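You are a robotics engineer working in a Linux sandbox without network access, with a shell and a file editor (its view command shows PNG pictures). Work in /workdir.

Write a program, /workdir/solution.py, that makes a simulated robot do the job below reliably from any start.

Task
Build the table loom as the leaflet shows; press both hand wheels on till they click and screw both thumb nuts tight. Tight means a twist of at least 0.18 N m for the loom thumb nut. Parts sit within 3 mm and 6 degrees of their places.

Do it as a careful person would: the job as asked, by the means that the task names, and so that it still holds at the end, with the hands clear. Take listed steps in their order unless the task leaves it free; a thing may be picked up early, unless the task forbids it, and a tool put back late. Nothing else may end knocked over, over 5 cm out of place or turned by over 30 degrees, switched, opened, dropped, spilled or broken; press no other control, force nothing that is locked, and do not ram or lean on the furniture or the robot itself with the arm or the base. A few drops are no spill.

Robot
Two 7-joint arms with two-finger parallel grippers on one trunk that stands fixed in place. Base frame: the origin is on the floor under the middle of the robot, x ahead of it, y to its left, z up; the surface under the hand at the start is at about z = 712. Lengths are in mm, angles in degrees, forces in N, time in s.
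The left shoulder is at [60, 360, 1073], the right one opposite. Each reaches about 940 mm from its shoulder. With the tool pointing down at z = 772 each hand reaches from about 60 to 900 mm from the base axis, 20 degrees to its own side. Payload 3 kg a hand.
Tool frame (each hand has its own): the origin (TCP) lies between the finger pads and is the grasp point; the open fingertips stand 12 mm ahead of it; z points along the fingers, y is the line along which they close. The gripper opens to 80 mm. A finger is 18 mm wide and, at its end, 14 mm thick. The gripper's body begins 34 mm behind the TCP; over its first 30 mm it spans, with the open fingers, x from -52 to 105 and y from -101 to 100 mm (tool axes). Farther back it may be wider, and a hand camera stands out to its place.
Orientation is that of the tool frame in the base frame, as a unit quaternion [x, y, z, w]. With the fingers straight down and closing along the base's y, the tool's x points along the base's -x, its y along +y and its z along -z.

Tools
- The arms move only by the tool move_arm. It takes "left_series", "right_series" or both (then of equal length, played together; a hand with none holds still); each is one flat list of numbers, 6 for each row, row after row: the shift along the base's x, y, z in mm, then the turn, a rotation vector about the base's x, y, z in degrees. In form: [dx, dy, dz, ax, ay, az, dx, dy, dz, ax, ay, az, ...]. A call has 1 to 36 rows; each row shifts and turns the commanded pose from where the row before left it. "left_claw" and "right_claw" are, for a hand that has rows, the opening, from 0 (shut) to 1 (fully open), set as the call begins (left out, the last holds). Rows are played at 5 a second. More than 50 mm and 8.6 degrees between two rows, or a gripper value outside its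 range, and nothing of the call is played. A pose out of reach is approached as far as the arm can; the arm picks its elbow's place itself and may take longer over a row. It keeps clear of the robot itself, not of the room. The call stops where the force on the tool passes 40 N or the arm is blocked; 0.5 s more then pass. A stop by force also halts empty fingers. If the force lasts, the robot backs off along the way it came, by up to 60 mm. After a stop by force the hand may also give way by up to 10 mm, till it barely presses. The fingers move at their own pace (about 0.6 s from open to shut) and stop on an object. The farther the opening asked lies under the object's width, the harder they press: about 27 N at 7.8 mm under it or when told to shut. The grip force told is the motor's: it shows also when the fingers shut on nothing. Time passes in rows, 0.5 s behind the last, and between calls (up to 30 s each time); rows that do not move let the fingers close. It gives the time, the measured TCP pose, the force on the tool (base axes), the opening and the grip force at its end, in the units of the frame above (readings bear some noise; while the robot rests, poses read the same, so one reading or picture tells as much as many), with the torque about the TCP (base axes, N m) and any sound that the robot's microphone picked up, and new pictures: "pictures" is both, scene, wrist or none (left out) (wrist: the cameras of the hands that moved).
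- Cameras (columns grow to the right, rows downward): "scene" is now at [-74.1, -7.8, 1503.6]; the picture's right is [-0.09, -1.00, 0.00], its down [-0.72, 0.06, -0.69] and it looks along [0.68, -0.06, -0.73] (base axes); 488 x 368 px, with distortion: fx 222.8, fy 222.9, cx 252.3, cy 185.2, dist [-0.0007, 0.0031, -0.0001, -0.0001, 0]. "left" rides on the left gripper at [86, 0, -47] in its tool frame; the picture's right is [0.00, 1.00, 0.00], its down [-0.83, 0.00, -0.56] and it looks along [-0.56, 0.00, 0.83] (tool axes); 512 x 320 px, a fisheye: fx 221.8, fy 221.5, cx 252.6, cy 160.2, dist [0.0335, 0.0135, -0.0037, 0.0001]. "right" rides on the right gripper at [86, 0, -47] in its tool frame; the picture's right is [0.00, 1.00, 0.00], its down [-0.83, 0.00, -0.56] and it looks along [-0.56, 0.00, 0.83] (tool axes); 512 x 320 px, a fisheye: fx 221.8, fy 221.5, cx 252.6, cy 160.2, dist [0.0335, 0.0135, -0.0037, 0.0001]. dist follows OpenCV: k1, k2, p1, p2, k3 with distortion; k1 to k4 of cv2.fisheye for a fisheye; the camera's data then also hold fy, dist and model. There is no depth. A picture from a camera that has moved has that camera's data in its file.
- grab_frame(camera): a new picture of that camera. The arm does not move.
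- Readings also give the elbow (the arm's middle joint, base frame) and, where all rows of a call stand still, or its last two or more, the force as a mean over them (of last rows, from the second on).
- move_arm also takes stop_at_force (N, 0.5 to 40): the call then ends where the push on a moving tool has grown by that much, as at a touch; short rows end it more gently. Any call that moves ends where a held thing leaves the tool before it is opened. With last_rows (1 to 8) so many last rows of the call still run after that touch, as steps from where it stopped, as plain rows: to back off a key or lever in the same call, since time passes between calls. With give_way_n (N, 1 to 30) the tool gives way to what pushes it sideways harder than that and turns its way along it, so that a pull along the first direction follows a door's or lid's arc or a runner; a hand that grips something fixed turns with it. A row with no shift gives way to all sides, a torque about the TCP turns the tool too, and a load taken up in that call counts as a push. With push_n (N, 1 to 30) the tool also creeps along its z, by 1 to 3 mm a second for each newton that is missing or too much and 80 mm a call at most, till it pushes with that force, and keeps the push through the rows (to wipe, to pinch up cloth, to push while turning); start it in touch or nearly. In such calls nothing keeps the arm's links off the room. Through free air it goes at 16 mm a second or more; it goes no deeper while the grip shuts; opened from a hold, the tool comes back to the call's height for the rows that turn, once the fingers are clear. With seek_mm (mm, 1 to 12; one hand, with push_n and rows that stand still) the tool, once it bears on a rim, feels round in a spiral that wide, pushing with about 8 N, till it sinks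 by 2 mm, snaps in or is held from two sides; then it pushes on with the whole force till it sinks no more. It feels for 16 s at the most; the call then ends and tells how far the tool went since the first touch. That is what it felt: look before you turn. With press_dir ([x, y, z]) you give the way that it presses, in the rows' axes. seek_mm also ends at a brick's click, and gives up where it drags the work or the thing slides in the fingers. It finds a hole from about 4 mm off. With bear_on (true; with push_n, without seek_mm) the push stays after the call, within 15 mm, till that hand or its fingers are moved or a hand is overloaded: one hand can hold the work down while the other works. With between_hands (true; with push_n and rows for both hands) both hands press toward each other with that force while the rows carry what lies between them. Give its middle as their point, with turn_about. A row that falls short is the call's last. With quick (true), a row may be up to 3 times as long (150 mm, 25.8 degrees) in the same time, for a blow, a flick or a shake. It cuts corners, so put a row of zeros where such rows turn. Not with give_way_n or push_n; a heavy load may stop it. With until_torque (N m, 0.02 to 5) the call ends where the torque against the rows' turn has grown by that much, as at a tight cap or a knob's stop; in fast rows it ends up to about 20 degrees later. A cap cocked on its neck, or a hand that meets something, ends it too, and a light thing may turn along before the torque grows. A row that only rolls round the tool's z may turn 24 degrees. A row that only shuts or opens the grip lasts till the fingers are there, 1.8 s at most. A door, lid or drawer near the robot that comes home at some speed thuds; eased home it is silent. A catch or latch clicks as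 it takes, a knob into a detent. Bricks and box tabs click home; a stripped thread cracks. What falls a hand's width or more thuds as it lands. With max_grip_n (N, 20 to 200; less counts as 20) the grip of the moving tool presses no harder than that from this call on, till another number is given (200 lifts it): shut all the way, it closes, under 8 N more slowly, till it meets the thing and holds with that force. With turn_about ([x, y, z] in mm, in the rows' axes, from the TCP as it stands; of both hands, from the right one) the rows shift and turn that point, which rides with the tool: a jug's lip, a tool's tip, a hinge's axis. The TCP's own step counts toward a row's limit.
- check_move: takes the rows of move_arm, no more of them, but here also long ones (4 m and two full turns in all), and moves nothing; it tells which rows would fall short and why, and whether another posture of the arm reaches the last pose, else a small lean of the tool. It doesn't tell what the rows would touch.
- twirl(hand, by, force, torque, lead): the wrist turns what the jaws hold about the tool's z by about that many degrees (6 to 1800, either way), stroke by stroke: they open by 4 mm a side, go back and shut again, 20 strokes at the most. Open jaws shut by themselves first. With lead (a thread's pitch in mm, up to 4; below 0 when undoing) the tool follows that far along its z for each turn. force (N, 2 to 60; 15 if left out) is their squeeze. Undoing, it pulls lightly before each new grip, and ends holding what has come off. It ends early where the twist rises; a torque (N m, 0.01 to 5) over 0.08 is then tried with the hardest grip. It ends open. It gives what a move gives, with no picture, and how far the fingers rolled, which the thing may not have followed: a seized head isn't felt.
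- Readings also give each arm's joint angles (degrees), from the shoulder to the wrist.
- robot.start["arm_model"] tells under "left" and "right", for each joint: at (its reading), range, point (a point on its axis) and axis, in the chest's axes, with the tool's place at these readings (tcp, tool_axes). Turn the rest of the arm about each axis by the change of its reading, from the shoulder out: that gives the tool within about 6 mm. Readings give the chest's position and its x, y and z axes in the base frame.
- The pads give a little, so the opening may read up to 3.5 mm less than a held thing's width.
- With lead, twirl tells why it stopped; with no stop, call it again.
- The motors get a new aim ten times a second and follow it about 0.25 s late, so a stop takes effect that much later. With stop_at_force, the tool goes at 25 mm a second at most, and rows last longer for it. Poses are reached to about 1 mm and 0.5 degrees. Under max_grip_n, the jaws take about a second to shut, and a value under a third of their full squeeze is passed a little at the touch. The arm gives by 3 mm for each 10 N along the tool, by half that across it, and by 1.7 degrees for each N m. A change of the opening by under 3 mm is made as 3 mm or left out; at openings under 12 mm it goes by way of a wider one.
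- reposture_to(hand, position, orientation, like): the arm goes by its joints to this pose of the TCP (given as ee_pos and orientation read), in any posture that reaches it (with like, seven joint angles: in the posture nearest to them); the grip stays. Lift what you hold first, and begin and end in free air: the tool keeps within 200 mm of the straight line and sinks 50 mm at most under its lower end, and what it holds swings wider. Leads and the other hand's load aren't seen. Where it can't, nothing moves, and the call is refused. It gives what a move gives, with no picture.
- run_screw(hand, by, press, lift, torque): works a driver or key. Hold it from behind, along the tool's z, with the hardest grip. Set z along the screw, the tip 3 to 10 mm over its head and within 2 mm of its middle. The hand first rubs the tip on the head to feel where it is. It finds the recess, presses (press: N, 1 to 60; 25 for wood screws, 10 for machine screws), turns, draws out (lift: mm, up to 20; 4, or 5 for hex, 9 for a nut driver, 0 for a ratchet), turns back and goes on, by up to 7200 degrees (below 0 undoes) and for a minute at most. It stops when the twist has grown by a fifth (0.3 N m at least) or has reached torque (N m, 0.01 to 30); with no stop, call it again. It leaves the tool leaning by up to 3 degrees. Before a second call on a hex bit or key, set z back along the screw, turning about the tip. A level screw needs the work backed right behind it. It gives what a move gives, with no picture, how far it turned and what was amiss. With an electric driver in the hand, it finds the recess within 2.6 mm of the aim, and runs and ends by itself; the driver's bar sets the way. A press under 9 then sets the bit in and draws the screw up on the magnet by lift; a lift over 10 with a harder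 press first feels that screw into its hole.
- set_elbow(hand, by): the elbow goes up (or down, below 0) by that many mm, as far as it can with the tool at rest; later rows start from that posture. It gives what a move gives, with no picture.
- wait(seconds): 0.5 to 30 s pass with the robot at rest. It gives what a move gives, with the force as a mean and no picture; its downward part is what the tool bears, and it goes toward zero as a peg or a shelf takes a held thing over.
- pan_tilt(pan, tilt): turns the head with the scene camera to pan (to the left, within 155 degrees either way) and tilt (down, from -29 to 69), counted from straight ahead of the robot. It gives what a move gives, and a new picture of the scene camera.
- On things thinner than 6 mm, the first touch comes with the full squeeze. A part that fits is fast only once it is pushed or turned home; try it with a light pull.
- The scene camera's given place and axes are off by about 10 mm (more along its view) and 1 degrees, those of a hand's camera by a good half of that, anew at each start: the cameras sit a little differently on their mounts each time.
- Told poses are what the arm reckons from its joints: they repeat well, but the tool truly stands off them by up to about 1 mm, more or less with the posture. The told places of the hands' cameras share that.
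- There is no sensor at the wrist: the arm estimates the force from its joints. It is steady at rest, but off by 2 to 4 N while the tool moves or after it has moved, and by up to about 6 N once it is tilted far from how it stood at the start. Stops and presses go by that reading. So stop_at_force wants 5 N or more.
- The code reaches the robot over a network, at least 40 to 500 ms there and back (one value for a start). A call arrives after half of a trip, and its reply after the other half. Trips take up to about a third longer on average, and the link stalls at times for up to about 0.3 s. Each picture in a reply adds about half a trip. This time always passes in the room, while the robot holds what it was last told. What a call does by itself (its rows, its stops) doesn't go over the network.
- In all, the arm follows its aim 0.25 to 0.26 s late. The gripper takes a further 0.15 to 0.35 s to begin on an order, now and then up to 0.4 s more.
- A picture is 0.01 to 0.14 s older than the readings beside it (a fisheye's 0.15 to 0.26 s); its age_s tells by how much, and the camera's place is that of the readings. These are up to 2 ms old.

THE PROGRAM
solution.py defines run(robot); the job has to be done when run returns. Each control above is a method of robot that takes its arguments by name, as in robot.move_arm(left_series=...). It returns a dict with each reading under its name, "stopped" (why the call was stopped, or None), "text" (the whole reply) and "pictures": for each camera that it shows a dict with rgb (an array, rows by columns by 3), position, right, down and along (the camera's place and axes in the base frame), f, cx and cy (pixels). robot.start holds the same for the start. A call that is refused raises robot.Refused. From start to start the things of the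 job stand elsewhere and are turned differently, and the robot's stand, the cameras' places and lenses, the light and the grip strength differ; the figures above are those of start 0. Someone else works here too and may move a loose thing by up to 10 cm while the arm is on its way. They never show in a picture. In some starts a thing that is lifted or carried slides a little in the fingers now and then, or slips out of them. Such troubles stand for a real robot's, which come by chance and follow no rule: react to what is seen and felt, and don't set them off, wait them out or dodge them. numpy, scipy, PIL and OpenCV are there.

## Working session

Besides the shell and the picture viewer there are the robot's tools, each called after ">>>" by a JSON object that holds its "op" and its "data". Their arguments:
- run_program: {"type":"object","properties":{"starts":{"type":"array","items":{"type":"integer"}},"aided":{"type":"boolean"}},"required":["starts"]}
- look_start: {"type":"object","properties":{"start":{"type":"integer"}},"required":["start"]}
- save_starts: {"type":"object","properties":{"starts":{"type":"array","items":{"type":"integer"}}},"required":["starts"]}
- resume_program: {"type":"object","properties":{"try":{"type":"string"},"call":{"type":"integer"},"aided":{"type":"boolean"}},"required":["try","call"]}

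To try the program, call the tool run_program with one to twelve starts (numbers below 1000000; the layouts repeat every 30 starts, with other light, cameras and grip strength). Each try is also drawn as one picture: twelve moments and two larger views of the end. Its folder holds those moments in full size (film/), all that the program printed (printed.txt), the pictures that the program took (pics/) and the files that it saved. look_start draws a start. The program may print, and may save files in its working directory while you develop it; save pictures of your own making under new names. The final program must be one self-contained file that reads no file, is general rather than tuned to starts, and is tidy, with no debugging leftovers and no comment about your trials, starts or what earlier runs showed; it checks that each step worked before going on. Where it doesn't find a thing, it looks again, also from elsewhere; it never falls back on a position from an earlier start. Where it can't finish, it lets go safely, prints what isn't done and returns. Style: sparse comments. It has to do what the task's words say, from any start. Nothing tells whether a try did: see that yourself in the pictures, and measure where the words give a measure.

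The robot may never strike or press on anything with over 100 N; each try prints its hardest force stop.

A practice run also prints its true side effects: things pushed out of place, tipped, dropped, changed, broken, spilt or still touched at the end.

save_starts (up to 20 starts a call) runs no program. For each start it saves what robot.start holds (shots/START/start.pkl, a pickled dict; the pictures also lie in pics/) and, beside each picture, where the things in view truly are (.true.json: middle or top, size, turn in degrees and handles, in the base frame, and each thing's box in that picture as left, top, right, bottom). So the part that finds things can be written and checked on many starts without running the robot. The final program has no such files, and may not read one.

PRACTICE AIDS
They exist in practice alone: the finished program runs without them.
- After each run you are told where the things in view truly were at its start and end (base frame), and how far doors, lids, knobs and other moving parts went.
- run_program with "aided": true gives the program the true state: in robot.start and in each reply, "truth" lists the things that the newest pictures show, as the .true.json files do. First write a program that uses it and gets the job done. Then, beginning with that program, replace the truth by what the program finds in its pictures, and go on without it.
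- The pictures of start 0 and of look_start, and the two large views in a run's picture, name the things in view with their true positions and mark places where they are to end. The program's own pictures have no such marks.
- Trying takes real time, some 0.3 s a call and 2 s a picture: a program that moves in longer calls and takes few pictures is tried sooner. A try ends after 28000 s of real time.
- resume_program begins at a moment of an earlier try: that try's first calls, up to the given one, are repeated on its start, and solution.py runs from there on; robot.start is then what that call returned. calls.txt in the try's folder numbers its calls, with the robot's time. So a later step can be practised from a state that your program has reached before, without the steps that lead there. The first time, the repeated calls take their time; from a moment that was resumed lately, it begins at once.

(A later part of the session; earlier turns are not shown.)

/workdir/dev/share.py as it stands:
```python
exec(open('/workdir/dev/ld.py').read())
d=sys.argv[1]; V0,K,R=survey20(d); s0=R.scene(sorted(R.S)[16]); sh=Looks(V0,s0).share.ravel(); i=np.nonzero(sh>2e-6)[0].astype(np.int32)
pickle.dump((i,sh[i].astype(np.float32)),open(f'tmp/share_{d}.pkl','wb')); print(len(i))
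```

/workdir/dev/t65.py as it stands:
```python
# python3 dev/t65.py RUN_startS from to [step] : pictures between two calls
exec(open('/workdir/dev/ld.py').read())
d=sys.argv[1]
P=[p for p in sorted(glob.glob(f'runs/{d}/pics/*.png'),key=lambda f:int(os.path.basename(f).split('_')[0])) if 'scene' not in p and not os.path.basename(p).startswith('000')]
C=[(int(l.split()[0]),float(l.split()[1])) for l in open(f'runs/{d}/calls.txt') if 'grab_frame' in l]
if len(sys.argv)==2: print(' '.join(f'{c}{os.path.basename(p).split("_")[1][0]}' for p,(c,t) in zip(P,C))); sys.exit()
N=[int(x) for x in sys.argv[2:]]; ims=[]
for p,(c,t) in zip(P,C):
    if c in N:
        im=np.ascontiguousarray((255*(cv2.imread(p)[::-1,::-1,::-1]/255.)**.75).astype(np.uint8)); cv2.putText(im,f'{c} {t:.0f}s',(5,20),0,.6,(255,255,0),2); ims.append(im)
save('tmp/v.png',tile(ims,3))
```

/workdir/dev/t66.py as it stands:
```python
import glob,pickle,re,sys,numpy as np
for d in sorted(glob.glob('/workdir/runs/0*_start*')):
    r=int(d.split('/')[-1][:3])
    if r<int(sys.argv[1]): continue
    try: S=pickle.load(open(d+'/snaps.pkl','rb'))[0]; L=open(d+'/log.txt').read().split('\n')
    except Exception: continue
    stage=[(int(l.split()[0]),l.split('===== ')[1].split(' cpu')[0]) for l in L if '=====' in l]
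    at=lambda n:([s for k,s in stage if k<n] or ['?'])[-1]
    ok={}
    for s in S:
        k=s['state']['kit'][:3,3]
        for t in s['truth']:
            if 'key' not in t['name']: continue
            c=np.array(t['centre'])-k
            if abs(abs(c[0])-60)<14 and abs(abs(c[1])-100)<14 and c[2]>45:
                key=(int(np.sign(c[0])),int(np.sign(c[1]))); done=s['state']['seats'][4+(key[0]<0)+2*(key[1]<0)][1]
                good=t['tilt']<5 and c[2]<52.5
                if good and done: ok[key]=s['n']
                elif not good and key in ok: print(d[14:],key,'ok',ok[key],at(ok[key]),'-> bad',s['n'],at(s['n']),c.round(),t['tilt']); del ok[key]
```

```bash
cd /workdir && cat dev/log.py; cat mk.py; ls runs/053_start240 runs/053_start240/film | head -40
```

```text
# ================================================================ dev harness
import pickle, time, traceback
np.set_printoptions(precision=1,suppress=True,linewidth=200,sign=' ')
class D: n=0; cap=1300; watch=None; truth={}; now=[]; snaps=[]; B=None; depth=0; f=None; quiet=0; states={}
def log(*a):
    if D.f is None: D.f=open('log.txt','w')
    D.f.write('%4d %6.1f '%(D.n,D.B.link.state['time'] if D.B else 0)+' '*D.depth+' '.join(str(x) for x in a)+'\n'); D.f.flush()
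def f1(v): return '['+' '.join('%.1f'%x for x in np.ravel(v))+']'
def kitp(p): return f1(apply(inv(D.B.scene.kit),p))
def terr(th):
    nm={'wheel':'hand wheel'}.get(th.kind,th.kind)
    T=[t for t in D.now if nm in t['name']]
    if not T: return ''
    t=min(T,key=lambda t:norm(t['centre']-th.middle))
    return 'TRUE err'+f1(th.middle-t['centre'])+' yaw %.1f/%d tilt %.1f/%d'%(heading(th.pose[:3,0])%180,t['yaw']%180,angle(th.pose[:3,2],Z),t['tilt'])
_call=Link.call
def call(self,control,**k):
    D.n+=1
    if D.n>D.cap: print('CAP'); raise KeyboardInterrupt
    W=D.watch is not None and control=='move_arm' and 0.4<k.get('left_claw',k.get('right_claw',0))<0.45
    if W: k['pictures']='scene'
    r=_call(self,control,**k)
    if W:
        out=[]
        for t in r.get('truth') or []:
            c=np.array(t['centre'])-D.B.scene.kit[:3,3].round(); key=(t['name'].replace(' heddle','').split()[-1],c[0]>20,int(c[1]>40)-int(c[1]<-40)); o=D.watch.get(key,(c,t['tilt'])); D.watch[key]=o
            if 'nut' not in key[0] and (np.abs(c-o[0]).max()>1.5 or abs(t['tilt']-o[1])>3): out.append('%s%s t%d'%(key[0],c.astype(int).tolist(),t['tilt'])); D.watch[key]=c,t['tilt']
        h='left' if 'left_series' in k else 'right'
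        if out: log('watch','claw' if h+'_claw' in k else 'stroke' if 'until_torque' in k else 'move','w',r[h+'_width'],'F',f1(r[h+'_wrist_force']),*out)
    if control=='grab_frame': D.now=r.get('truth') or []
    extra=[l for l in r.get('text','').split('\n') if l and not l.startswith(('time','left_','right_','chest','head','left joint','right joint','stops so far','picture','truth'))]
    if control!='grab_frame':
        h=k.get('hand') or ('left' if 'left_series' in k else 'right')
        if extra or 'stop_at_force' in k or D.verbose:
            log('.',control,h[0],f1(r[h+'_ee_pos']),'F',f1(r[h+'_wrist_force']),'T',r[h+'_ft_torque'][2],'w',r[h+'_width'],' | '.join(extra).replace("the force on the tool changed by as much as was asked; the commanded pose now lies on the row's line, as far along as the tool got",'touch')[:260])
    return r
Link.call=call; D.verbose=False
def state():
    B=D.B; s=B.scene
    return dict(kit=s.kit,parts=[(t.kind,t.pose,t.sure,t.handled) for t in s.parts],room=[(t.kind,t.pose,t.shape.pieces) for t in s.room],
        seats=[(s.parts.index(x.part) if x.part else None,x.done,x.pose.copy()) for x in s.seats],lost=[(t.kind,t.pose) for t in s.lost],
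        arms=[(a.offset,a.cast,s.parts.index(a.load) if a.load else None,a.hold,a.pose,a.width) for a in B.arms])
def restore(B,S):
    s=B.scene; s.move_kit(S['kit']@inv(s.kit)); s.parts=[]
    for k,p,su,h in S['parts']: t=Thing(k,np.array(p)); t.sure=su; t.handled=h; s.parts.append(t)
    s.room=[Thing(k,p,Shape(pc,500 if k=='table' else 50)) for k,p,pc in S['room']]; s.lost=[Thing(*x) for x in S['lost']]
    for x,(i,d,p) in zip(s.seats,S['seats']): x.part=None if i is None else s.parts[i]; x.done=d; x.pose=p; x.fast=d and x.kind in('wheel','nut')
    for a,(o,c,l,h,_,w) in zip(B.arms,S['arms']): a.offset=o; a.cast=c; a.load=None if l is None else s.parts[l]; a.hold=a.first_hold=h; a.gripped=w
_snap=Arm.snap
def snap(self):
    v=_snap(self); v.n=D.n; D.snaps.append(dict(n=D.n,arm=self.name,truth=D.now,state=state())); return v
Arm.snap=snap
def show(x):
    if isinstance(x,Thing): return x.kind+kitp(x.middle)
    if isinstance(x,Arm): return x.name
    if isinstance(x,Move): return 'move'
    if isinstance(x,View): return 'v%d'%x.n
    if isinstance(x,np.ndarray): return f1(x[:3,3]) if x.shape==(4,4) else f1(x)
    if isinstance(x,list): return '('+','.join(show(y) for y in x[:4])+')'
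    if isinstance(x,float): return '%.2f'%x
    return str(x)
def wrap(cls,name,before=True,after=None,verbose=False):
    f=getattr(cls,name,None)
    if f is None: return
    def g(self,*a,**k):
        if before: log(name,*[show(x) for x in a],*(['%s=%s'%(q,show(x)) for q,x in k.items()]))
        D.depth+=1; v=D.verbose; D.verbose=v or verbose
        try: r=f(self,*a,**k)
        finally: D.depth-=1; D.verbose=v
        if after: log(name,'->',after(self,r,*a))
        return r
    setattr(cls,name,g)
def descr(sc,m,th,*a):
    if not m: return 'NONE'
    A=th.pose@m.reach; B=sc.kit@m.goal@m.hold; c=m.arm.chain
    return '%s c%.1f w%d o%d pick(l%d y%d m%d) put(l%d y%d m%d) hold%s %s'%(m.arm.name[0],m.cost,m.width,m.opening,leaning(A),c.split(A)[1],c.solve([A])[1][0],leaning(B),c.split(B)[1],c.solve([B])[1][0],f1(m.hold[:3,3]),m.seat or ('PASS' if m.handover else 'stage',m.goal[:3,3].round().tolist(),round(angle(m.goal[:3,2],Z))))
for n in 'survey search hand_over grasp put slide_heddles straighten carry review set_down jiggle slide'.split(): wrap(Builder,n)
wrap(Builder,'press',verbose=True); wrap(Builder,'tighten'); wrap(Builder,'screw',after=lambda s,r,a,seat,*x:seat.done,verbose=True)
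wrap(Builder,'inspect',after=lambda s,r,t,*a:show(t)+' up'+f1(t.pose[2,:3])+terr(t))
wrap(Builder,'lower',False,lambda s,r,a,g,e,x:str(r)+' miss'+f1(step(g,a.pose@inv(a.hold)))+('' if r else ' !!'))
wrap(Builder,'shows_seated',False,lambda s,r,*a:str(r[0])+('' if r[0] else ' !!'))
wrap(Builder,'thread',after=lambda s,r,*a:'caught !!' if r else 'free',before=False); wrap(Builder,'hook',after=lambda s,r,*a:'touched !!' if r else 'free',before=False)
_ti=Builder.tighten
def tighten(self,seat):
    D.watch={} if 'truth' in self.link.state else None
    try: return _ti(self,seat)
    finally: D.watch=None; log('turned',seat.turned)
Builder.tighten=tighten
_ms=Arm.misses
def misses(self,goal):
    r=_ms(self,goal)
    if r and norm(step(self.aim,goal))<1: log('!! misses',self.name,f1(step(goal,self.pose)),f1(self.reading('joint angles')))
    return r
Arm.misses=misses
wrap(Builder,'adopt',False,lambda s,r,f,l:str(r)+' '+' '.join('%.2f'%m+show(t) for m,t in sorted(f,key=lambda f:-f[0])[:4]))
_tu=tumbled
def tumbled(kind,spot,views,*a):
    D.quiet+=1
    try: r=_tu(kind,spot,views,*a)
    finally: D.quiet-=1
    m,t=max(r,key=lambda f:f[0]); log('tumbled',show(views),show(t),'mark %.2f'%m,'up',f1(t.pose[2,:3]),terr(t)); return r
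wrap(Scene,'plan',False,descr)
_un=Builder.unwind
def unwind(self,arm):
    q=arm.reading('joint angles'); p=arm.chain.solve([arm.pose])[0][0]
    if np.abs(q-p).max()>45 or arm.cramped: log('wound',arm.name,arm.cramped,q.round().tolist(),p.round().tolist())
    return _un(self,arm)
Builder.unwind=unwind
_g=Builder.gauge
def gauge(self,arm,near):
    D.quiet+=1; D.marks=[]; h=arm.hold
    try: r=_g(self,arm,near)
    finally: D.quiet-=1
    log('gauge',arm.load.kind,'v%d'%D.n,'marks',' '.join('%.2f'%m for m in D.marks),f1(step(inv(h),inv(arm.hold))),'' if r else 'MOVED','SLID'*bool(arm.slid),terr(arm.load.at(arm.pose@inv(arm.hold))))
    return r
Builder.gauge=gauge; D.marks=[]
_hi=home_in
def home_in(views,thing,others):
    D.quiet+=1
    try: r=_hi(views,thing,others)
    finally: D.quiet-=1
    if r[0]>.55: log('home_in',show(views),show(thing),show(r[1]),'mark %.2f'%r[0],terr(r[1]))
    return r
_adv=Builder.advance
def advance(self,seat):
    log('=====',seat,'cpu %.0f'%time.process_time()); D.states[D.n]=state()
    if STOP and STOP in str(seat): raise KeyboardInterrupt
    return _adv(self,seat)
Builder.advance=advance
_tr=Trouble.__init__
def tinit(self,*a): _tr(self,*a); log('!! TROUBLE',*a)
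Trouble.__init__=tinit
_track=track
def track(views,thing,others,spread,tries=400,frame=None):
    r=_track(views,thing,others,spread,tries,frame)
    D.marks.append(r[1])
    if not D.quiet:
        F=shift(thing.middle) if frame is None else frame
        log('track',thing.kind,show(views),'mark %.2f'%r[1],f1(step(np.eye(4),inv(F)@r[0].pose@inv(thing.pose)@F)),terr(r[0]))
    return r
_ident=identify
def identify(kind,spot,views,*a,**k):
    D.quiet+=1
    try: r=_ident(kind,spot,views,*a,**k)
    finally: D.quiet-=1
    if r: log('identify',show(views),show(r[0][1]),'mark %.2f rival %.2f'%(r[0][0],max([m for m,t in r if not alike(t,r[0][1])],default=0)),'up',f1(r[0][1].pose[2,:3]))
    return r
_mk=Scene.move_kit
def move_kit(self,move):
    K=self.kit; _mk(self,move)
    if D.B: log('kit',f1(self.kit[:3,3]),'yaw %.2f'%heading(self.kit[:3,0]),'by',f1(step(K,self.kit)[:3]))
Scene.move_kit=move_kit
_init=Builder.__init__
def init(self,robot):
    if RESUME: robot.start.setdefault('arm_model',AM)
    _init(self,robot); D.B=self
    if RESUME:
        import base64
        D.n,S=pickle.loads(base64.b64decode(RESUME)); restore(self,S); self.survey=lambda:None
        self.looks=Looks([],self.scene); i,v=S['share']; self.looks.share.ravel()[i]=v
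Builder.__init__=init
_run=run
def run(robot):
    try: _run(robot)
    except KeyboardInterrupt: pass
    except Exception: log(traceback.format_exc()); print(traceback.format_exc()[-600:])
    finally:
        log('END cpu %.0f'%time.process_time()); pickle.dump((D.snaps,D.states),open('snaps.pkl','wb'))
wrap(Builder,'drag',verbose=True)
# python3 mk.py [final] [stop=word] [resume=run:call] [extra=file]
import sys,glob,pickle,base64
a=dict((x+'=').split('=')[:2] for x in sys.argv[1:])
s='\n'.join(open(f).read() for f in sorted(glob.glob('/workdir/src/*.py')))
if 'final' not in a:
    R=None
    if 'resume' in a:
        d,n=a['resume'].split(':'); st=pickle.load(open(f'/workdir/runs/{d}/snaps.pkl','rb'))[1]
        import os,numpy as np
        fn=f'/workdir/tmp/share_{d}.pkl'
        if not os.path.exists(fn): os.system(f'python3 /workdir/dev/share.py {d}')
        st[int(n)]['share']=pickle.load(open(fn,'rb'))
        R=base64.b64encode(pickle.dumps((int(n),st[int(n)]))).decode()
    s+='\nSTOP=%r\nRESUME=%r\n'%(a.get('stop'),R)+open('/workdir/dev/am.py').read()+open('/workdir/dev/log.py').read()
    if 'extra' in a: s+=open(a['extra']).read()
open('/workdir/solution.py','w').write(s); compile(s,'s','exec')
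runs/053_start240:
calls.txt
film
film.png
pics
printed.txt
solution.py

runs/053_start240/film:
00_0s.png
01_54s.png
02_151s.png
03_254s.png
04_400s.png
05_622s.png
06_850s.png
07_1104s.png
08_1370s.png
09_1685s.png
10_2091s.png
11_2498s.png
```

View /workdir/runs/053_start240/film.png

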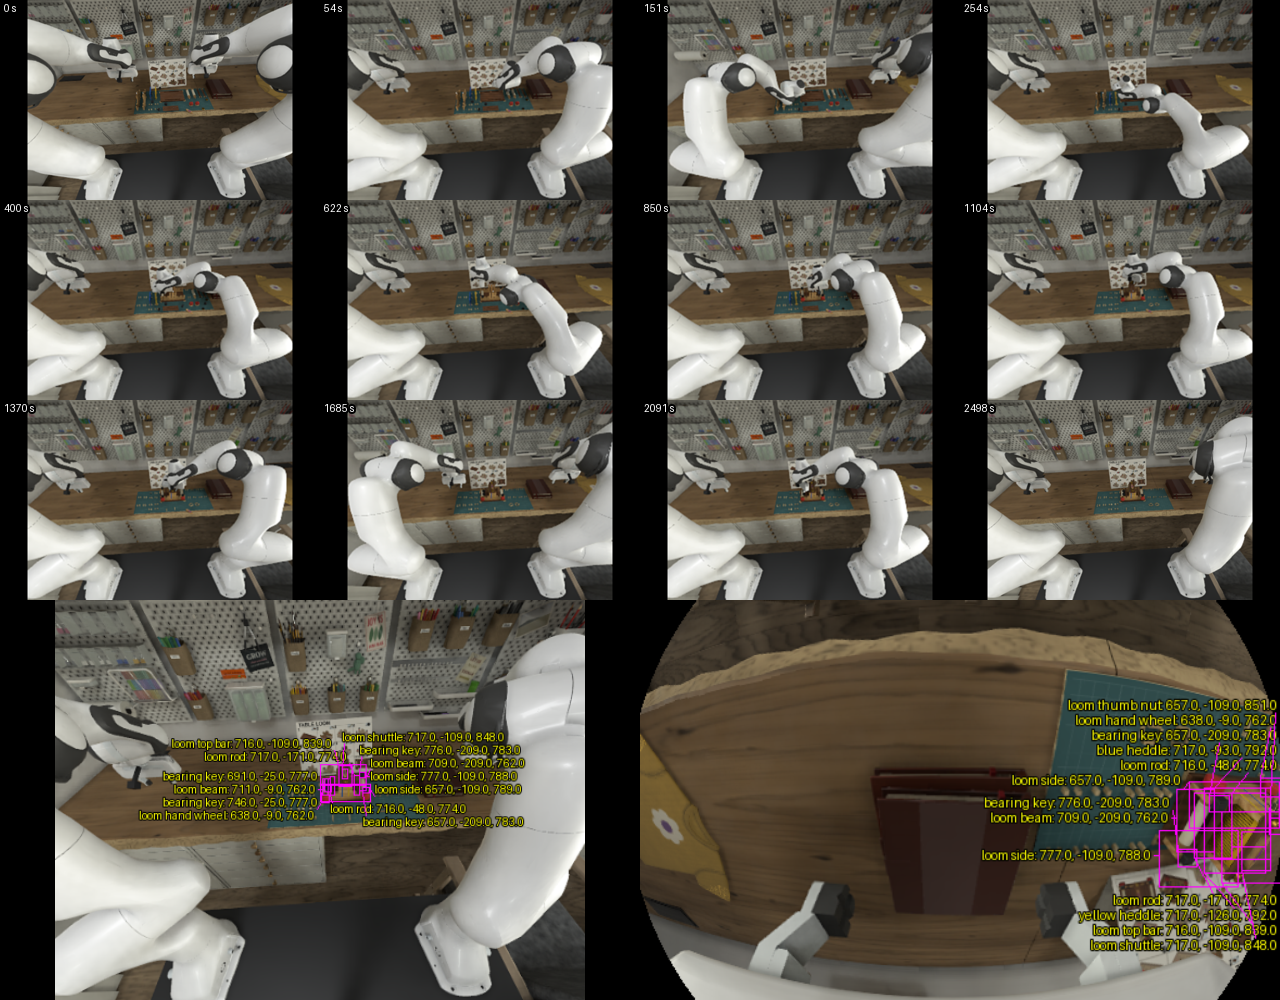

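```bash
cd /workdir && sort runs/053_start240/printed.txt | uniq -c; cat runs/053_start239/printed.txt; python3 dev/t65.py 053_start240 | tail -5 | cut -c1-1500
```

```text
      1 Not done: far left key, near left key.
      3 Setback: lost the key.
     16 Setback: no way to take the key.
      2 Setback: the key does not sit right.
      1 The far nut bore 0.45 N m after 5.99 turns.
      1 The near nut bore 0.49 N m after 6.13 turns.
The far nut bore 0.40 N m after 5.96 turns.
The near nut bore 0.54 N m after 5.99 turns.
Setback: the key does not sit right.
Setback: the key does not sit right.
Setback: lost the key.
Setback: no grip on the key.
Setback: no grip on the key.
Setback: lost the key.
The loom is built.
3l 5l 7l 9l 11l 13l 16l 18l 21r 23r 25r 27r 29r 31r 33r 35r 37r 39r 43r 46r 50l 58l 60l 62l 70l 74l 76l 78l 86l 97r 105r 107r 114l 122l 124l 133l 137r 146r 148r 156r 161r 169r 171r 176r 180r 187r 189r 193r 197r 201r 205r 213r 215r 219r 223l 231l 233l 239l 247l 249l 254l 258r 266r 268r 272r 275r 283r 285r 294r 302r 304r 308r 313l 321l 323l 328l 332l 362r 370r 372r 377r 405r 411r 418r 426r 428r 432r 436r 444r 446r 450r 454r 462r 464r 474r 477r 485r 487r 497r 501r 508r 510r 512r 516r 520r 523r 525r 532r 534r 538r 540r 615r 617r 621r 625r 632r 634r 639r 641r 722r 725r 727r 729r 736r 738r 748r 751r 755r 759r 763r 767r 771r 775r 777r 781r 785r 789l 791l 793l 795l 797l 799l 802l 804l 806l 808l 810l 812l 815r 817r 819r 821r 823r 825r 827r 829r 832r 836r 839r 843l 845l 847l 849l 851l 853l 855l 857l 859l 861l 863l 866r 868r 870r 872r 874r 876r 878r 880r 882r 884r 886r 888r 891r 893r 896l 898l 901l 903l 905l 907l 910l 912l 915r 917r 919r 921r 923r 925r 927r 929r 932r 936r 940r 944r 946r 950r 952r 954r 959r 964r 968r 970r 974r 976r 978r 983r 987r 991r 995r 999r 1001r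 1005r 1009r 1013r 1015r 1017r 1022r 1026r 1030r 1034r 1038r 1042r 1044r 1048r 1050r 1054r 1056r 1060r 1064r 1066r 1071r 1075r 1079r 1083r 1087r 1089r 1093r
```

```bash
cd /workdir && export OMP_NUM_THREADS=1 OPENBLAS_NUM_THREADS=1 && python3 dev/t66.py 0 | cut -c1-170; cat dev/ld.py
```

```text
015_start10 (1, -1) ok 484 left wheel -> bad 489 left wheel [  67. -100.   50.] 7
015_start10 (1, 1) ok 484 left wheel -> bad 489 left wheel [ 67. 100.  50.] 7
015_start10 (1, -1) ok 557 right wheel -> bad 565 right wheel [ 68. -99.  50.] 7
015_start10 (1, 1) ok 557 right wheel -> bad 565 right wheel [ 68. 101.  50.] 7
015_start12 (1, 1) ok 388 right wheel -> bad 396 right wheel [ 67. 102.  49.] 7
015_start12 (1, -1) ok 388 right wheel -> bad 396 right wheel [ 68. -98.  49.] 7
016_start22 (-1, 1) ok 637 near nut -> bad 647 near nut [-60.  99.  57.] 5
016_start22 (1, 1) ok 647 near nut -> bad 657 near nut [64. 97. 48.] 5
020_start10 (-1, 1) ok 160 far left key -> bad 173 far left key [-48.  98.  50.] 85
020_start10 (-1, -1) ok 398 far left key -> bad 404 far left key [-60. -97.  55.] 21
020_start17 (1, 1) ok 376 yellow heddle -> bad 383 yellow heddle [ 67. 100.  51.] 8
020_start17 (1, -1) ok 376 yellow heddle -> bad 383 yellow heddle [  67. -100.   51.] 8
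024_start64 (1, -1) ok 457 far nut -> bad 683 far nut [ 60. -97.  55.] 22
024_start65 (-1, 1) ok 182 far left key -> bad 186 far left key [-60.  96.  54.] 20
024_start66 (1, -1) ok 518 far nut -> bad 866 far nut [  60. -104.   54.] 16
024_start69 (1, 1) ok 507 far nut -> bad 756 far nut [ 60. 102.  52.] 17
024_start71 (-1, -1) ok 332 far left key -> bad 334 far left key [-59. -99.  53.] 0
024_start71 (1, 1) ok 403 left wheel -> bad 405 left wheel [ 60. 101.  53.] 0
024_start71 (-1, 1) ok 403 left wheel -> bad 405 left wheel [-60. 100.  53.] 0
024_start71 (-1, -1) ok 403 left wheel -> bad 405 left wheel [ -59. -100.   53.] 0
024_start71 (1, -1) ok 403 left wheel -> bad 405 left wheel [  61. -100.   53.] 0
024_start74 (1, 1) ok 956 far nut -> bad 1169 far nut [60. 96. 53.] 18
024_start75 (-1, 1) ok 869 near nut -> bad 1119 near nut [-61. 103.  53.] 22
027_start120 (1, -1) ok 482 yellow heddle -> bad 484 yellow heddle [  67. -100.   50.] 7
027_start120 (1, 1) ok 482 yellow heddle -> bad 484 yellow heddle [ 67. 101.  50.] 7
027_start120 (-1, -1) ok 500 yellow heddle -> bad 505 yellow heddle [-64. -99.  50.] 5
027_start120 (-1, 1) ok 500 yellow heddle -> bad 505 yellow heddle [-64. 101.  50.] 5
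027_start120 (-1, -1) ok 522 bar -> bad 526 bar [-66. -99.  49.] 6
027_start120 (-1, 1) ok 522 bar -> bad 526 bar [-66. 101.  49.] 6
027_start123 (1, -1) ok 595 near nut -> bad 805 near nut [ 59. -89.  56.] 2
027_start123 (-1, 1) ok 595 near nut -> bad 805 near nut [-66. 112.  55.] 129
027_start130 (-1, -1) ok 516 far nut -> bad 606 far nut [ -64. -100.   51.] 25
027_start130 (1, 1) ok 516 far nut -> bad 805 far left key [59. 99. 89.] 2
027_start134 (1, 1) ok 398 right wheel -> bad 402 right wheel [67. 99. 49.] 7
027_start134 (1, -1) ok 398 right wheel -> bad 402 right wheel [  66. -101.   49.] 7
027_start134 (1, 1) ok 573 far nut -> bad 956 far left key [59. 99. 90.] 0
027_start135 (1, -1) ok 432 far nut -> bad 505 far nut [ 64. -93.  49.] 81
032_start150 (1, -1) ok 637 left wheel -> bad 640 left wheel [  69. -101.   50.] 8
032_start153 (1, 1) ok 489 far nut -> bad 494 far nut [ 60. 104.  55.] 20
032_start154 (1, -1) ok 283 right wheel -> bad 288 right wheel [ 59. -97.  54.] 17
032_start174 (1, -1) ok 457 far nut -> bad 529 far nut [  59. -103.   54.] 21
034_start177 (1, -1) ok 597 near nut -> bad 672 near nut [  59. -104.   58.] 71
034_start189 (1, -1) ok 558 far nut -> bad 631 far nut [  59. -103.   54.] 17
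034_start194 (1, 1) ok 546 far nut -> bad 551 far nut [ 59. 103.  56.] 20
038_start1 (1, -1) ok 655 far nut -> bad 727 far nut [ 55. -95.  51.] 54
038_start6 (-1, 1) ok 306 left wheel -> bad 335 right wheel [-55.  97.  53.] 16
040_start215 (1, -1) ok 520 far nut -> bad 594 far nut [  59. -102.   55.] 17
043_start317 (-1, -1) ok 478 near nut -> bad 896 near nut [ -60. -102.   54.] 22
043_start325 (1, -1) ok 486 far nut -> bad 901 far nut [ 60. -99.  55.] 21
046_start327 (1, -1) ok 510 far nut -> bad 906 far right key [  61. -100.   90.] 0
046_start328 (1, -1) ok 438 far nut -> bad 511 far nut [  59. -103.   53.] 16
046_start333 (1, -1) ok 502 far nut -> bad 790 far right key [  60. -100.   88.] 0
046_start334 (-1, 1) ok 732 shuttle -> bad 913 near left key [-61. 101.  89.] 1
046_start336 (1, -1) ok 465 far nut -> bad 537 far nut [  61. -105.   54.] 18
import os,glob,pickle,time,sys; os.chdir('/workdir')
for f in sorted(glob.glob('src/*.py'))+['dev/am.py']: exec(compile(open(f).read(),f,'exec'))
np.set_printoptions(precision=2,suppress=True,linewidth=170)
def save(n,im): cv2.imwrite(n,np.ascontiguousarray(im[...,::-1]))
def tile(ims,cols):
    w=max(i.shape[1] for i in ims);h=max(i.shape[0] for i in ims); r=(len(ims)+cols-1)//cols
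    o=np.zeros((h*r,w*cols,3),np.uint8)
    for k,i in enumerate(ims): o[(k//cols)*h:(k//cols)*h+i.shape[0],(k%cols)*w:(k%cols)*w+i.shape[1]]=i
    return o
def spose(s):
    st=s['state']; n=s['cam']; T=shift(st[n+'_ee_pos']); T[:3,:3]=Rotation.from_quat(st[n+'_orientation']).as_matrix(); return T
def mkview(s,offset=np.eye(4),cast=np.zeros(3)): return View(s,offset,cast,fingers(spose(s),s['state'][s['cam']+'_width']))
def draw(v,things,others=(),sc=2,gamma=.75,most=4000):
    im=cv2.resize((255*(v.image/255.)**gamma).astype(np.uint8),None,fx=sc,fy=sc,interpolation=cv2.INTER_CUBIC)
    if things:
        e=Edges(v,things,others,most)
        for u,r in zip((e.pixel+.5)*sc,e.rim):
            if sc>2: cv2.circle(im,(int(u[0]),int(u[1])),1,(0,255,0) if r else (255,0,255),-1)
            else: im[int(u[1]),int(u[0])]=(0,255,0) if r else (255,0,255)
    return im
def crop(v,things,others=(),sc=4,r=45,c=None):
    im=draw(v,things,others,sc); u=(v.project(things[0].middle if c is None else c)+.5)*sc
    return cv2.getRectSubPix(im,(2*r*sc,2*r*sc),(round(float(u[0]))-.5,round(float(u[1]))-.5))[::-1,::-1]
I=np.eye(4)
def kitthings(K): return [t.at(K@t.pose) for t in [Thing('mat',I,MAT),Thing('base',I,BASE)]+[Thing('holder',I,h) for h in HOLDERS]+[Thing(k,T) for k,T in NESTS]]
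def survey14(n):
    d=f'runs/014_start{n}'; cal=pickle.load(open('dev/cal14.pkl','rb')); S=pickle.load(open(d+'/shots.pkl','rb')); V=[]
    for h in('left','right'):
        v=[mkview(s,cal[d,h][0]) for s in S if s['cam']==h]; c=colour_cast(v)
        for x in v: x.cast=c
        V+=v
    tr=list({(t['name'],tuple(t['centre'])):t for s in S[1:] for t in s['truth']}.values())
    return V,stepped(cal[d,'left'][1],step(cal[d,'left'][1],cal[d,'right'][1])/2),tr
N14=(0,1,2,3,4,5,9,13,15,18,20,25)
class FakeRobot:
    def __init__(s,n): s.start=pickle.load(open(f'shots/{n}/start.pkl','rb'))
def mkarms(n=0):
    L=Link(FakeRobot(n)); return [Arm(L,'left'),Arm(L,'right')]
def desc(m,th,sc):
    if not m: return 'NONE'
    A=th.pose@m.reach; B=sc.kit@m.goal@m.hold; c=m.arm.chain
    return '%s c%.1f w%d o%d pick(l%d y%d m%d) put(l%d y%d m%d) hold%s %s'%(m.arm.name[0],m.cost,m.width,m.opening,leaning(A),c.split(A)[1],c.solve([A])[1][0],leaning(B),c.split(B)[1],c.solve([B])[1][0],m.hold[:3,3].round(),m.seat or ('stage',m.goal[:3,3].round().tolist(),round(angle(m.goal[:3,2],Z))))
import json
class Run:
    def __init__(s,d):
        s.d='runs/'+d; s.S={x['n']:x for x in pickle.load(open(s.d+'/snaps.pkl','rb'))[0]}; s.start=int(d.split('start')[1])
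        P=sorted(glob.glob(s.d+'/pics/*.png'),key=lambda f:int(os.path.basename(f).split('_')[0])); P=[p for p in P if 'scene' not in p and not os.path.basename(p).startswith('000')]
        s.P=dict(zip(sorted(s.S),P[len(P)-len(s.S):]))
    def view(s,n):
        x=s.S[n]; p=json.load(open(s.P[n][:-3]+'json')); p['rgb']=cv2.imread(s.P[n])[...,::-1]
        o,c,l,h,T,w=x['state']['arms'][x['arm']=='right']; v=View(p,o,c,fingers(T,w)); v.n=n; v.tool=T; v.width=w; v.arm=x['arm']; return v
    def scene(s,n):
        S=s.S[n]['state']; sc=Scene(S['kit'],mkarms(s.start%30)); sc.parts=[]
        for k,p,su,h in S['parts']: t=Thing(k,p); t.sure=su; t.handled=h; sc.parts.append(t)
        sc.room=[Thing(k,p,Shape(pc,500 if k=='table' else 50)) for k,p,pc in S['room']]
        for x,(i,d,p) in zip(sc.seats,S['seats']): x.part=None if i is None else sc.parts[i]; x.done=d; x.pose=p
        for a,(o,c,l,h,T,w) in zip(sc.arms,S['arms']):
            a.offset=o; a.cast=c; a.load=None if l is None else sc.parts[l]; a.hold=h; a.aim=T
            if a.load: a.load.pose=T@inv(h)
        sc.arm=sc.arms[s.S[n]['arm']=='right']; return sc
def truekit(n): return shift(715,-110-{4:100,13:100,21:100,23:50}.get(n%30,0),732)
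def survey20(d):
    R=Run(d); N=sorted(R.S); n1=N[16]; S=R.S[n1]['state']; V=[]
    for n in N[:16]:
        x=R.S[n]; p=json.load(open(R.P[n][:-3]+'json')); p['rgb']=cv2.imread(R.P[n])[...,::-1]
        k=x['arm']=='right'; o,c=S['arms'][k][:2]; T,w=x['state']['arms'][k][4:]; v=View(p,o,c,fingers(T,w)); v.n=n; V.append(v)
    return V,S['kit'],R
```

```bash
cd /workdir && cat src/e_fit.py src/d_view.py
```

```text
# ---------------------------------------------------------------- fitting shapes to pictures

def fingers(pose, width):
    return [Thing("finger", pose @ turn(Z, a) @ shift(0, width / 2, 0), FINGER) for a in (0, 180)]


class Edges:
    """The points on the edges of some things that show in a view."""

    def __init__(self, view, things, others, most=900):
        rows = []
        for k, thing in enumerate(things):
            s = thing.shape
            sight = unit(apply(inv(thing.pose), view.eye) - s.point)
            a, b = (sight * s.n1).sum(1), (sight * s.n2).sum(1)
            i = np.nonzero((a * b < 0) | (s.sharp & (np.minimum(a, b) > 0.12)))[0]
            R = thing.pose[:3, :3].T
            rows.append(np.c_[apply(thing.pose, s.point[i]), s.tangent[i] @ R * s.pitch, (s.n1 + s.n2)[i] @ R,
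                              (a * b)[i] < 0, np.full(len(i), k)])
        rows = np.vstack(rows)
        pixel = view.project(rows[:, :3])
        length = norm(view.project(rows[:, :3] + rows[:, 3:6]) - pixel) * view.frames(pixel)
        spacing = max(2.0, length.sum() / most)
        rows = rows[np.diff(np.cumsum(np.r_[0, length]) // spacing) > 0]
        for group, grow in ((things, -0.15), (others, -0.15), (view.fingers, 1.5)):
            for thing in group:
                rows = rows[~thing.hides(view.eye, rows[:, :3], grow)]
        self.view, self.kinds, self.owner = view, [t.kind for t in things], rows[:, 10].astype(int)
        self.point = rows[:, :3]
        sight = unit(self.point - view.eye)
        out = unit(np.cross(sight, rows[:, 3:6]))
        out *= np.sign((out * rows[:, 6:9]).sum(1))[:, None]
        self.rim = rows[:, 9] > 0
        for k, thing in enumerate(things):
            i = self.rim & (self.owner == k)
            self.rim[i] = ~thing.hides(view.eye, (self.point + out + 2 * thing.shape.radius * sight)[i], 0)
        self.pixel = view.project(self.point)
        slopes = np.stack([view.project(self.point + 0.1 * e) - self.pixel for e in np.eye(3)], 2) * 10
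        self.along = unit((slopes @ rows[:, 3:6, None])[..., 0])
        across = self.along[:, ::-1] * (1, -1)
        self.across = across * np.where((across * (slopes @ out[..., None])[..., 0]).sum(1) < 0, -1, 1)[:, None]
        self.rate = (self.across[:, None] @ slopes)[:, 0]

    def jacobian(self, frame):
        """How far each point goes outward in the picture for a small move in the given frame."""
        rate = self.rate @ frame[:3, :3]
        return np.c_[rate, np.radians(np.cross(apply(inv(frame), self.point), rate))]

    def profiles(self, offsets, exact=False):
        """At each offset outward of each point: how strong an edge is there, and how much the own colour ends."""
        if not len(self.point):
            return np.zeros((2, 0, len(offsets)))
        pace = offsets[1] - offsets[0]
        pixels = self.pixel[:, None] + offsets[:, None] * self.across[:, None]
        colours = sum(sample(self.view.image, pixels + t * self.along[:, None], cv2.INTER_CUBIC) for t in (-1.1, 0, 1.1))
        shades = np.maximum(colours / 3, 0) + 18
        # Logarithms treat light and shade alike, but shift an edge toward its darker side.
        shades = shades ** 1.6 / (1.5 * (shades ** 1.6).mean(1, keepdims=True)) if exact else np.log(shades)
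        strength = norm(gaussian_filter1d(shades, 0.7 / pace, axis=1, order=1, mode="nearest")) / pace
        own = np.zeros(strength.shape)
        for k in np.unique(self.owner):
            mask = self.view.mask(*COLOURS.get(self.kinds[k], ("wood",)))
            own[self.owner == k] = sample(mask, pixels[self.owner == k])
        ends = -gaussian_filter1d(own, 1.8 / pace, axis=1, order=1, mode="nearest") * 2.5 * 1.8 / pace
        return strength, ends * self.rim[:, None]


DICE = np.random.default_rng(0).standard_normal((1500, 6))
DICE[0] = 0
FAINT, SWELL, WEIGHT = 0.09, 0.4, 0.5


def rough_move(edges, frame, spread, tries):
    """The move within the spread that lays the edges best onto the pictures, and its score."""
    J = np.vstack([e.jacobian(frame) for e in edges]) * spread
    reach = int(np.clip(2.5 * np.percentile(norm(J), 90) + 4, 6, 40))
    strength, ends = np.concatenate([e.profiles(np.arange(-reach, reach + 1.0)) for e in edges], 1)
    merit = gaussian_filter1d(strength ** 2 / (strength ** 2 + FAINT ** 2), 0.7, axis=1) * 0.5 + ends
    merit[:, [0, -1]] = 0
    best, rows = np.zeros(6), np.arange(len(J))[:, None]
    for scale, count in ((1.1, tries), (0.45, tries // 3), (0.2, tries // 4), (0.08, tries // 4)):
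        moves = best + scale * DICE[:count] * (np.array(spread) > 0)
        score = merit[rows, np.clip(J @ moves.T + reach + 0.5, 0, 2 * reach).astype(int)].mean(0)
        score -= 0.003 * (moves ** 2).sum(1)
        best = moves[score.argmax()]
    return best * spread, score.max()


class Fit:
    """Moves things as one body, by about `spread` in the axes of `frame`, so that their edges match the views."""

    def __init__(self, views, things, others, frame, spread, tries=400, rounds=(3.0, 2.0, 1.5)):
        spread = np.array(spread, float)
        self.step, self.support, self.count, self.information = np.zeros(6), 0.0, 0, np.zeros((6, 6))
        self.frame, self.score = frame, 0.0
        middles = np.array([t.middle for t in things])
        girth = max(t.shape.radius for t in things) + 2 * spread[:3].max()
        screens = [[t for t in others if t.hides(view.eye, middles, girth).any()] for view in views]
        for reach in (None,) * (tries > 0) + rounds:
            moved = [t.at(self.move @ t.pose) for t in things]
            edges = [Edges(view, moved, screen) for view, screen in zip(views, screens)]
            self.count = sum(len(e.point) for e in edges)
            if self.count < 12:
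                self.support = self.score = 0.0
                return
            if reach is None:
                self.step, self.score = rough_move(edges, frame, spread, tries)
            else:
                self.refine(edges, spread, reach)

    @property
    def move(self):
        return self.frame @ small(self.step) @ inv(self.frame)

    def refine(self, edges, spread, reach):
        offsets = np.arange(-7, 7.1, 0.5)
        J = np.vstack([e.jacobian(self.frame @ shift(self.step[:3])) for e in edges])
        strength, ends = np.concatenate([e.profiles(offsets, True) for e in edges], 1)
        a, b, c = strength[:, :-2], strength[:, 1:-1], strength[:, 2:]
        place = offsets[1:-1] + 0.25 * (c - a) / np.maximum(2 * b - a - c, 1e-9)
        merit = (b > a) * (b >= c) * b ** 2 / (b ** 2 + FAINT ** 2) * np.maximum(0.5 + ends[:, 1:-1], 0.1)
        # A seventh unknown lets all outlines swell a little, so that blur is not taken for nearness.
        J = np.c_[J, np.concatenate([e.rim for e in edges])]
        prior, change = 1 / np.r_[spread ** 2 + 1e-8, SWELL ** 2], np.zeros(7)
        for width in np.linspace(reach / 2, reach / 3, 4):
            miss = np.clip(place - (J @ change)[:, None], -9, 9)
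            pull = WEIGHT * merit * np.exp(-0.5 * (miss / width) ** 2)
            information = (J.T * pull.sum(1)) @ J
            change += np.linalg.solve(information + np.diag(prior),
                                      J.T @ (pull * miss).sum(1) - prior * (np.r_[self.step, 0] + change))
        self.step, self.information = self.step + change[:6], information[:6, :6] / WEIGHT
        self.support = float((merit * np.exp(-0.5 * (miss / 0.8) ** 2)).max(1).mean())


def calibrate(views, things, kit):
    """The camera's offset on its mount and the kit's frame, from views of things that lie in that frame."""
    offset = np.eye(4)
    slack = np.diag(np.square([0.5, 0.5, 0.5, 0.1, 0.1, 0.1]))
    for spread, tries in (((11, 11, 8, 0.6, 0.6, 1.2), 1500), ((3, 3, 3, 0.4, 0.4, 0.4), 400), ((2, 2, 2, 1, 1, 1), 0)):
        seen = []
        for view in views:
            view.pose = view.told @ offset
            fit = Fit([view], [t.at(kit @ t.pose) for t in things], [], shift(view.eye), spread, tries)
            doubt = np.linalg.inv(fit.information + 1e-4 * np.eye(6)) * 4 + slack
            seen.append((view.told, inv(kit) @ inv(fit.move) @ view.pose, np.linalg.cholesky(np.linalg.inv(doubt)).T,
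                         fit.support))

        def misses(v):
            return np.concatenate([weight @ step(told @ offset @ small(v[:6]), kit @ small(v[6:]) @ camera)
                                   for told, camera, weight, _ in seen]
                                  + [rotvec(kit @ small(v[6:]))[:2] / 0.1, v / 15])

        found = least_squares(misses, np.zeros(12), loss="soft_l1").x
        found = least_squares(misses, found, loss="cauchy", f_scale=2).x
        offset, kit = offset @ small(found[:6]), kit @ small(found[6:])
    for view in views:
        view.pose = view.told @ offset
    return offset, kit, np.median([s[3] for s in seen])

# ---------------------------------------------------------------- pictures

# Each colour: its tints, how far they stray, and its least and most brightness, with the mat as the standard.
MAT_TINTS = np.array([0.37, -0.02, 4.0])
PALETTE = {
    "green": (0.36, -0.05, 0.10, 0.10, 0, 9),
    "wood": (-0.26, -0.37, 0.11, 0.12, 0, 9),
    "dark": (0.0, -0.01, 0.09, 0.08, 0, 4.5),
    "white": (-0.02, -0.04, 0.09, 0.08, 4.5, 9),
    "cream": (-0.06, -0.17, 0.06, 0.06, 4.3, 9),
    "blue": (0.5, 0.5, 0.18, 0.14, 0, 9),
    "yellow": (-0.21, -1.45, 0.10, 0.25, 0, 9),
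    "brass": (-0.23, -0.88, 0.11, 0.18, 0, 9),
    "red": (-0.95, -0.16, 0.2, 0.12, 0, 9),
    "purple": (-0.55, 0.5, 0.22, 0.2, 0, 9),
    "maroon": (-0.4, -0.06, 0.15, 0.08, 0, 4.3),
}
COLOURS = {"mat": ("green",), "key": ("dark",), "nut": ("brass", "yellow"), "wheel": ("red",),
           "blue heddle": ("blue",), "yellow heddle": ("brass", "yellow"), "beam": ("cream", "wood"),
           "shuttle": ("wood", "purple", "cream"), "bar": ("wood", "maroon")}


class View:
    """A picture with its camera. `offset` corrects the camera's told place on its mount, `cast` its colours."""

    def __init__(self, picture, offset=np.eye(4), cast=np.zeros(3), fingers=()):
        self.image, self.cast, self.masks = np.array(picture["rgb"], np.float32), cast, {}
        self.told = shift(picture["position"])
        self.told[:3, :3] = Rotation.from_matrix(np.array([picture[k] for k in ("right", "down", "along")]).T).as_matrix()
        self.pose = self.told @ offset
        self.focal = np.array([picture["f"], picture.get("fy", picture["f"])])
        self.centre = np.array([picture["cx"], picture["cy"]]) - 0.5
        self.fisheye = np.r_[picture["dist"][::-1], 1] if "fisheye" in str(picture.get("model")) else None
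        self.fingers = list(fingers)

    @property
    def eye(self):
        return self.pose[:3, 3]

    def project(self, points):
        q = (points - self.eye) @ self.pose[:3, :3]
        r = np.hypot(q[..., 0], q[..., 1]) + 1e-9
        t = np.arctan2(r, q[..., 2])
        d = np.tan(np.minimum(t, 1.4)) if self.fisheye is None else t * np.polyval(self.fisheye, np.minimum(t * t, 2.5))
        return q[..., :2] * (d / r)[..., None] * self.focal + self.centre

    def frames(self, pixels, rim=3):
        inside = ((pixels > rim) & (pixels < np.array(self.image.shape[1::-1]) - 1 - rim)).all(-1)
        return inside if self.fisheye is None else inside & (norm(pixels - self.centre) < 250 - rim)

    def mask(self, *colours):
        """For each pixel, how likely it is of one of these colours."""
        if colours not in self.masks:
            u, v, w = np.moveaxis(tints(self.image) - self.cast.astype(np.float32), 2, 0)
            odds = {name: (1 + ((u - u0) / du) ** 2 / 6 + ((v - v0) / dv) ** 2 / 6
                           + 8 * (w - np.clip(w, low, high)) ** 2) ** -5 / (du * dv) ** 0.5
                    for name, (u0, v0, du, dv, low, high) in PALETTE.items()}
            self.masks[colours] = sum(odds[name] for name in colours) / sum(odds.values())
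        return self.masks[colours]

    def rays(self):
        """For each pixel of a hand's camera the way that it looks."""
        rows, columns = np.indices(self.image.shape[:2])
        q, t = (np.dstack([columns, rows]) - self.centre) / self.focal, np.linspace(0, 1.5, 200)
        t = np.interp(norm(q), t * np.polyval(self.fisheye, t * t), t)[..., None]
        return np.dstack([unit(q) * np.sin(t), np.cos(t)]) @ self.pose[:3, :3].T

    def paint(self, things):
        """For each pixel roughly how far away the nearest of the things is, and which one it is."""
        picture = np.full(self.image.shape[:2] + (2,), (FAR, -1), np.float32)
        pieces = [(apply(t.pose, p), k) for k, t in enumerate(things) for p in t.shape.skins]
        for distance, piece, k in sorted(((norm(p - self.eye).min(), p, k) for p, k in pieces), key=lambda a: -a[0]):
            piece = piece[(piece - self.eye) @ self.pose[:3, 2] > 0]
            if len(piece) > 2:
                outline = cv2.convexHull((8 * self.project(piece)).astype(np.int32))
                cv2.fillConvexPoly(picture, outline, (distance, k), shift=3)
        return picture[..., 0].copy(), picture[..., 1].astype(int)

    def sees(self, points, things):
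        """The pixels of a lattice of points, and which of the points are in plain sight."""
        pixels = self.project(points)
        front = sample(cv2.erode(self.paint(things + self.fingers)[0], np.ones((5, 5))), pixels, cv2.INTER_NEAREST)
        return pixels, self.frames(pixels) & (norm(points - self.eye) < front)


FAR = 1e4


def sample(image, pixels, how=cv2.INTER_LINEAR):
    return cv2.remap(image, pixels.astype(np.float32), None, how, borderMode=cv2.BORDER_REPLICATE)


def tints(image):
    """Per pixel the logarithms of green over red, of blue over green and of brightness."""
    r, g, b = np.moveaxis(np.log(cv2.GaussianBlur(image, (0, 0), 0.8) + 4), 2, 0)
    return np.dstack([g - r, b - g, (r + g + b) / 3])


def colour_cast(views):
    t = np.vstack([tints(view.image)[::3, ::3].reshape(-1, 3) for view in views])
    green = (t[:, 0] > 0.18) & (t[:, 0] - t[:, 1] > 0.25) & (t[:, 1] > -0.3) & (t[:, 2] > 2.5)
    return np.median(t[green], 0) - MAT_TINTS


def lattice(xs, ys, z):
    return np.stack(np.broadcast_arrays(xs[:, None], ys[None, :], z), -1).astype(float)


def find_mat(views, table_z):
    """The kit's rough frame from the green mat with the brown base on it, and how well that fits (0 to 1)."""
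    cell = 6.0
    floor = lattice(np.arange(-200, 1500, cell), np.arange(-1100, 1100, cell), table_z + MAT_Z - TABLE_Z)
    green, brown = np.zeros((2,) + floor.shape[:2], bool)
    for view in views:
        pixels = view.project(floor)
        u, v, _ = np.moveaxis(sample(tints(view.image), pixels), 2, 0)
        green |= view.frames(pixels) & (u > 0.2) & (u - v > 0.2) & (v > -0.35)
        brown |= view.frames(pixels) & (u < -0.1)
    evidence = np.where(green, 1, -1.0 * brown).astype(np.float32)
    around = np.arange(-480, 481, cell)
    best = []
    for yaw in range(-60, 61, 2):
        x, y, _ = np.moveaxis(apply(turn(Z, -yaw), lattice(around, around, 0)), 2, 0)
        out = np.maximum(np.maximum(MAT_X[0] - x, x - MAT_X[1]), np.abs(y) - MAT_Y[1])
        pattern = np.where((out < 0) & ((np.abs(x) > 75) | (np.abs(y) > 125)), 1, -1.0 * (out < 40)).astype(np.float32)
        score = cv2.matchTemplate(evidence, pattern, cv2.TM_CCORR) / np.abs(pattern).sum()
        i, j = np.array(np.unravel_index(score.argmax(), score.shape)) + len(around) // 2
        best.append((score.max(), yaw, i, j))
    score, yaw, i, j = max(best)
    return shift(floor[i, j] - MAT_Z * Z) @ turn(Z, yaw), score


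EYE = np.array([86.0, 0.0, -47.0])
GAZE = 28.0


def facing(target, yaw, tilt, distance):
    """The tool pose whose camera sees the target clear of the fingers, `tilt` off the vertical."""
    T = tool(target, yaw, tilt - GAZE)
    return T @ shift(-EYE - distance * apply(turn(Y, -GAZE), Z))
```

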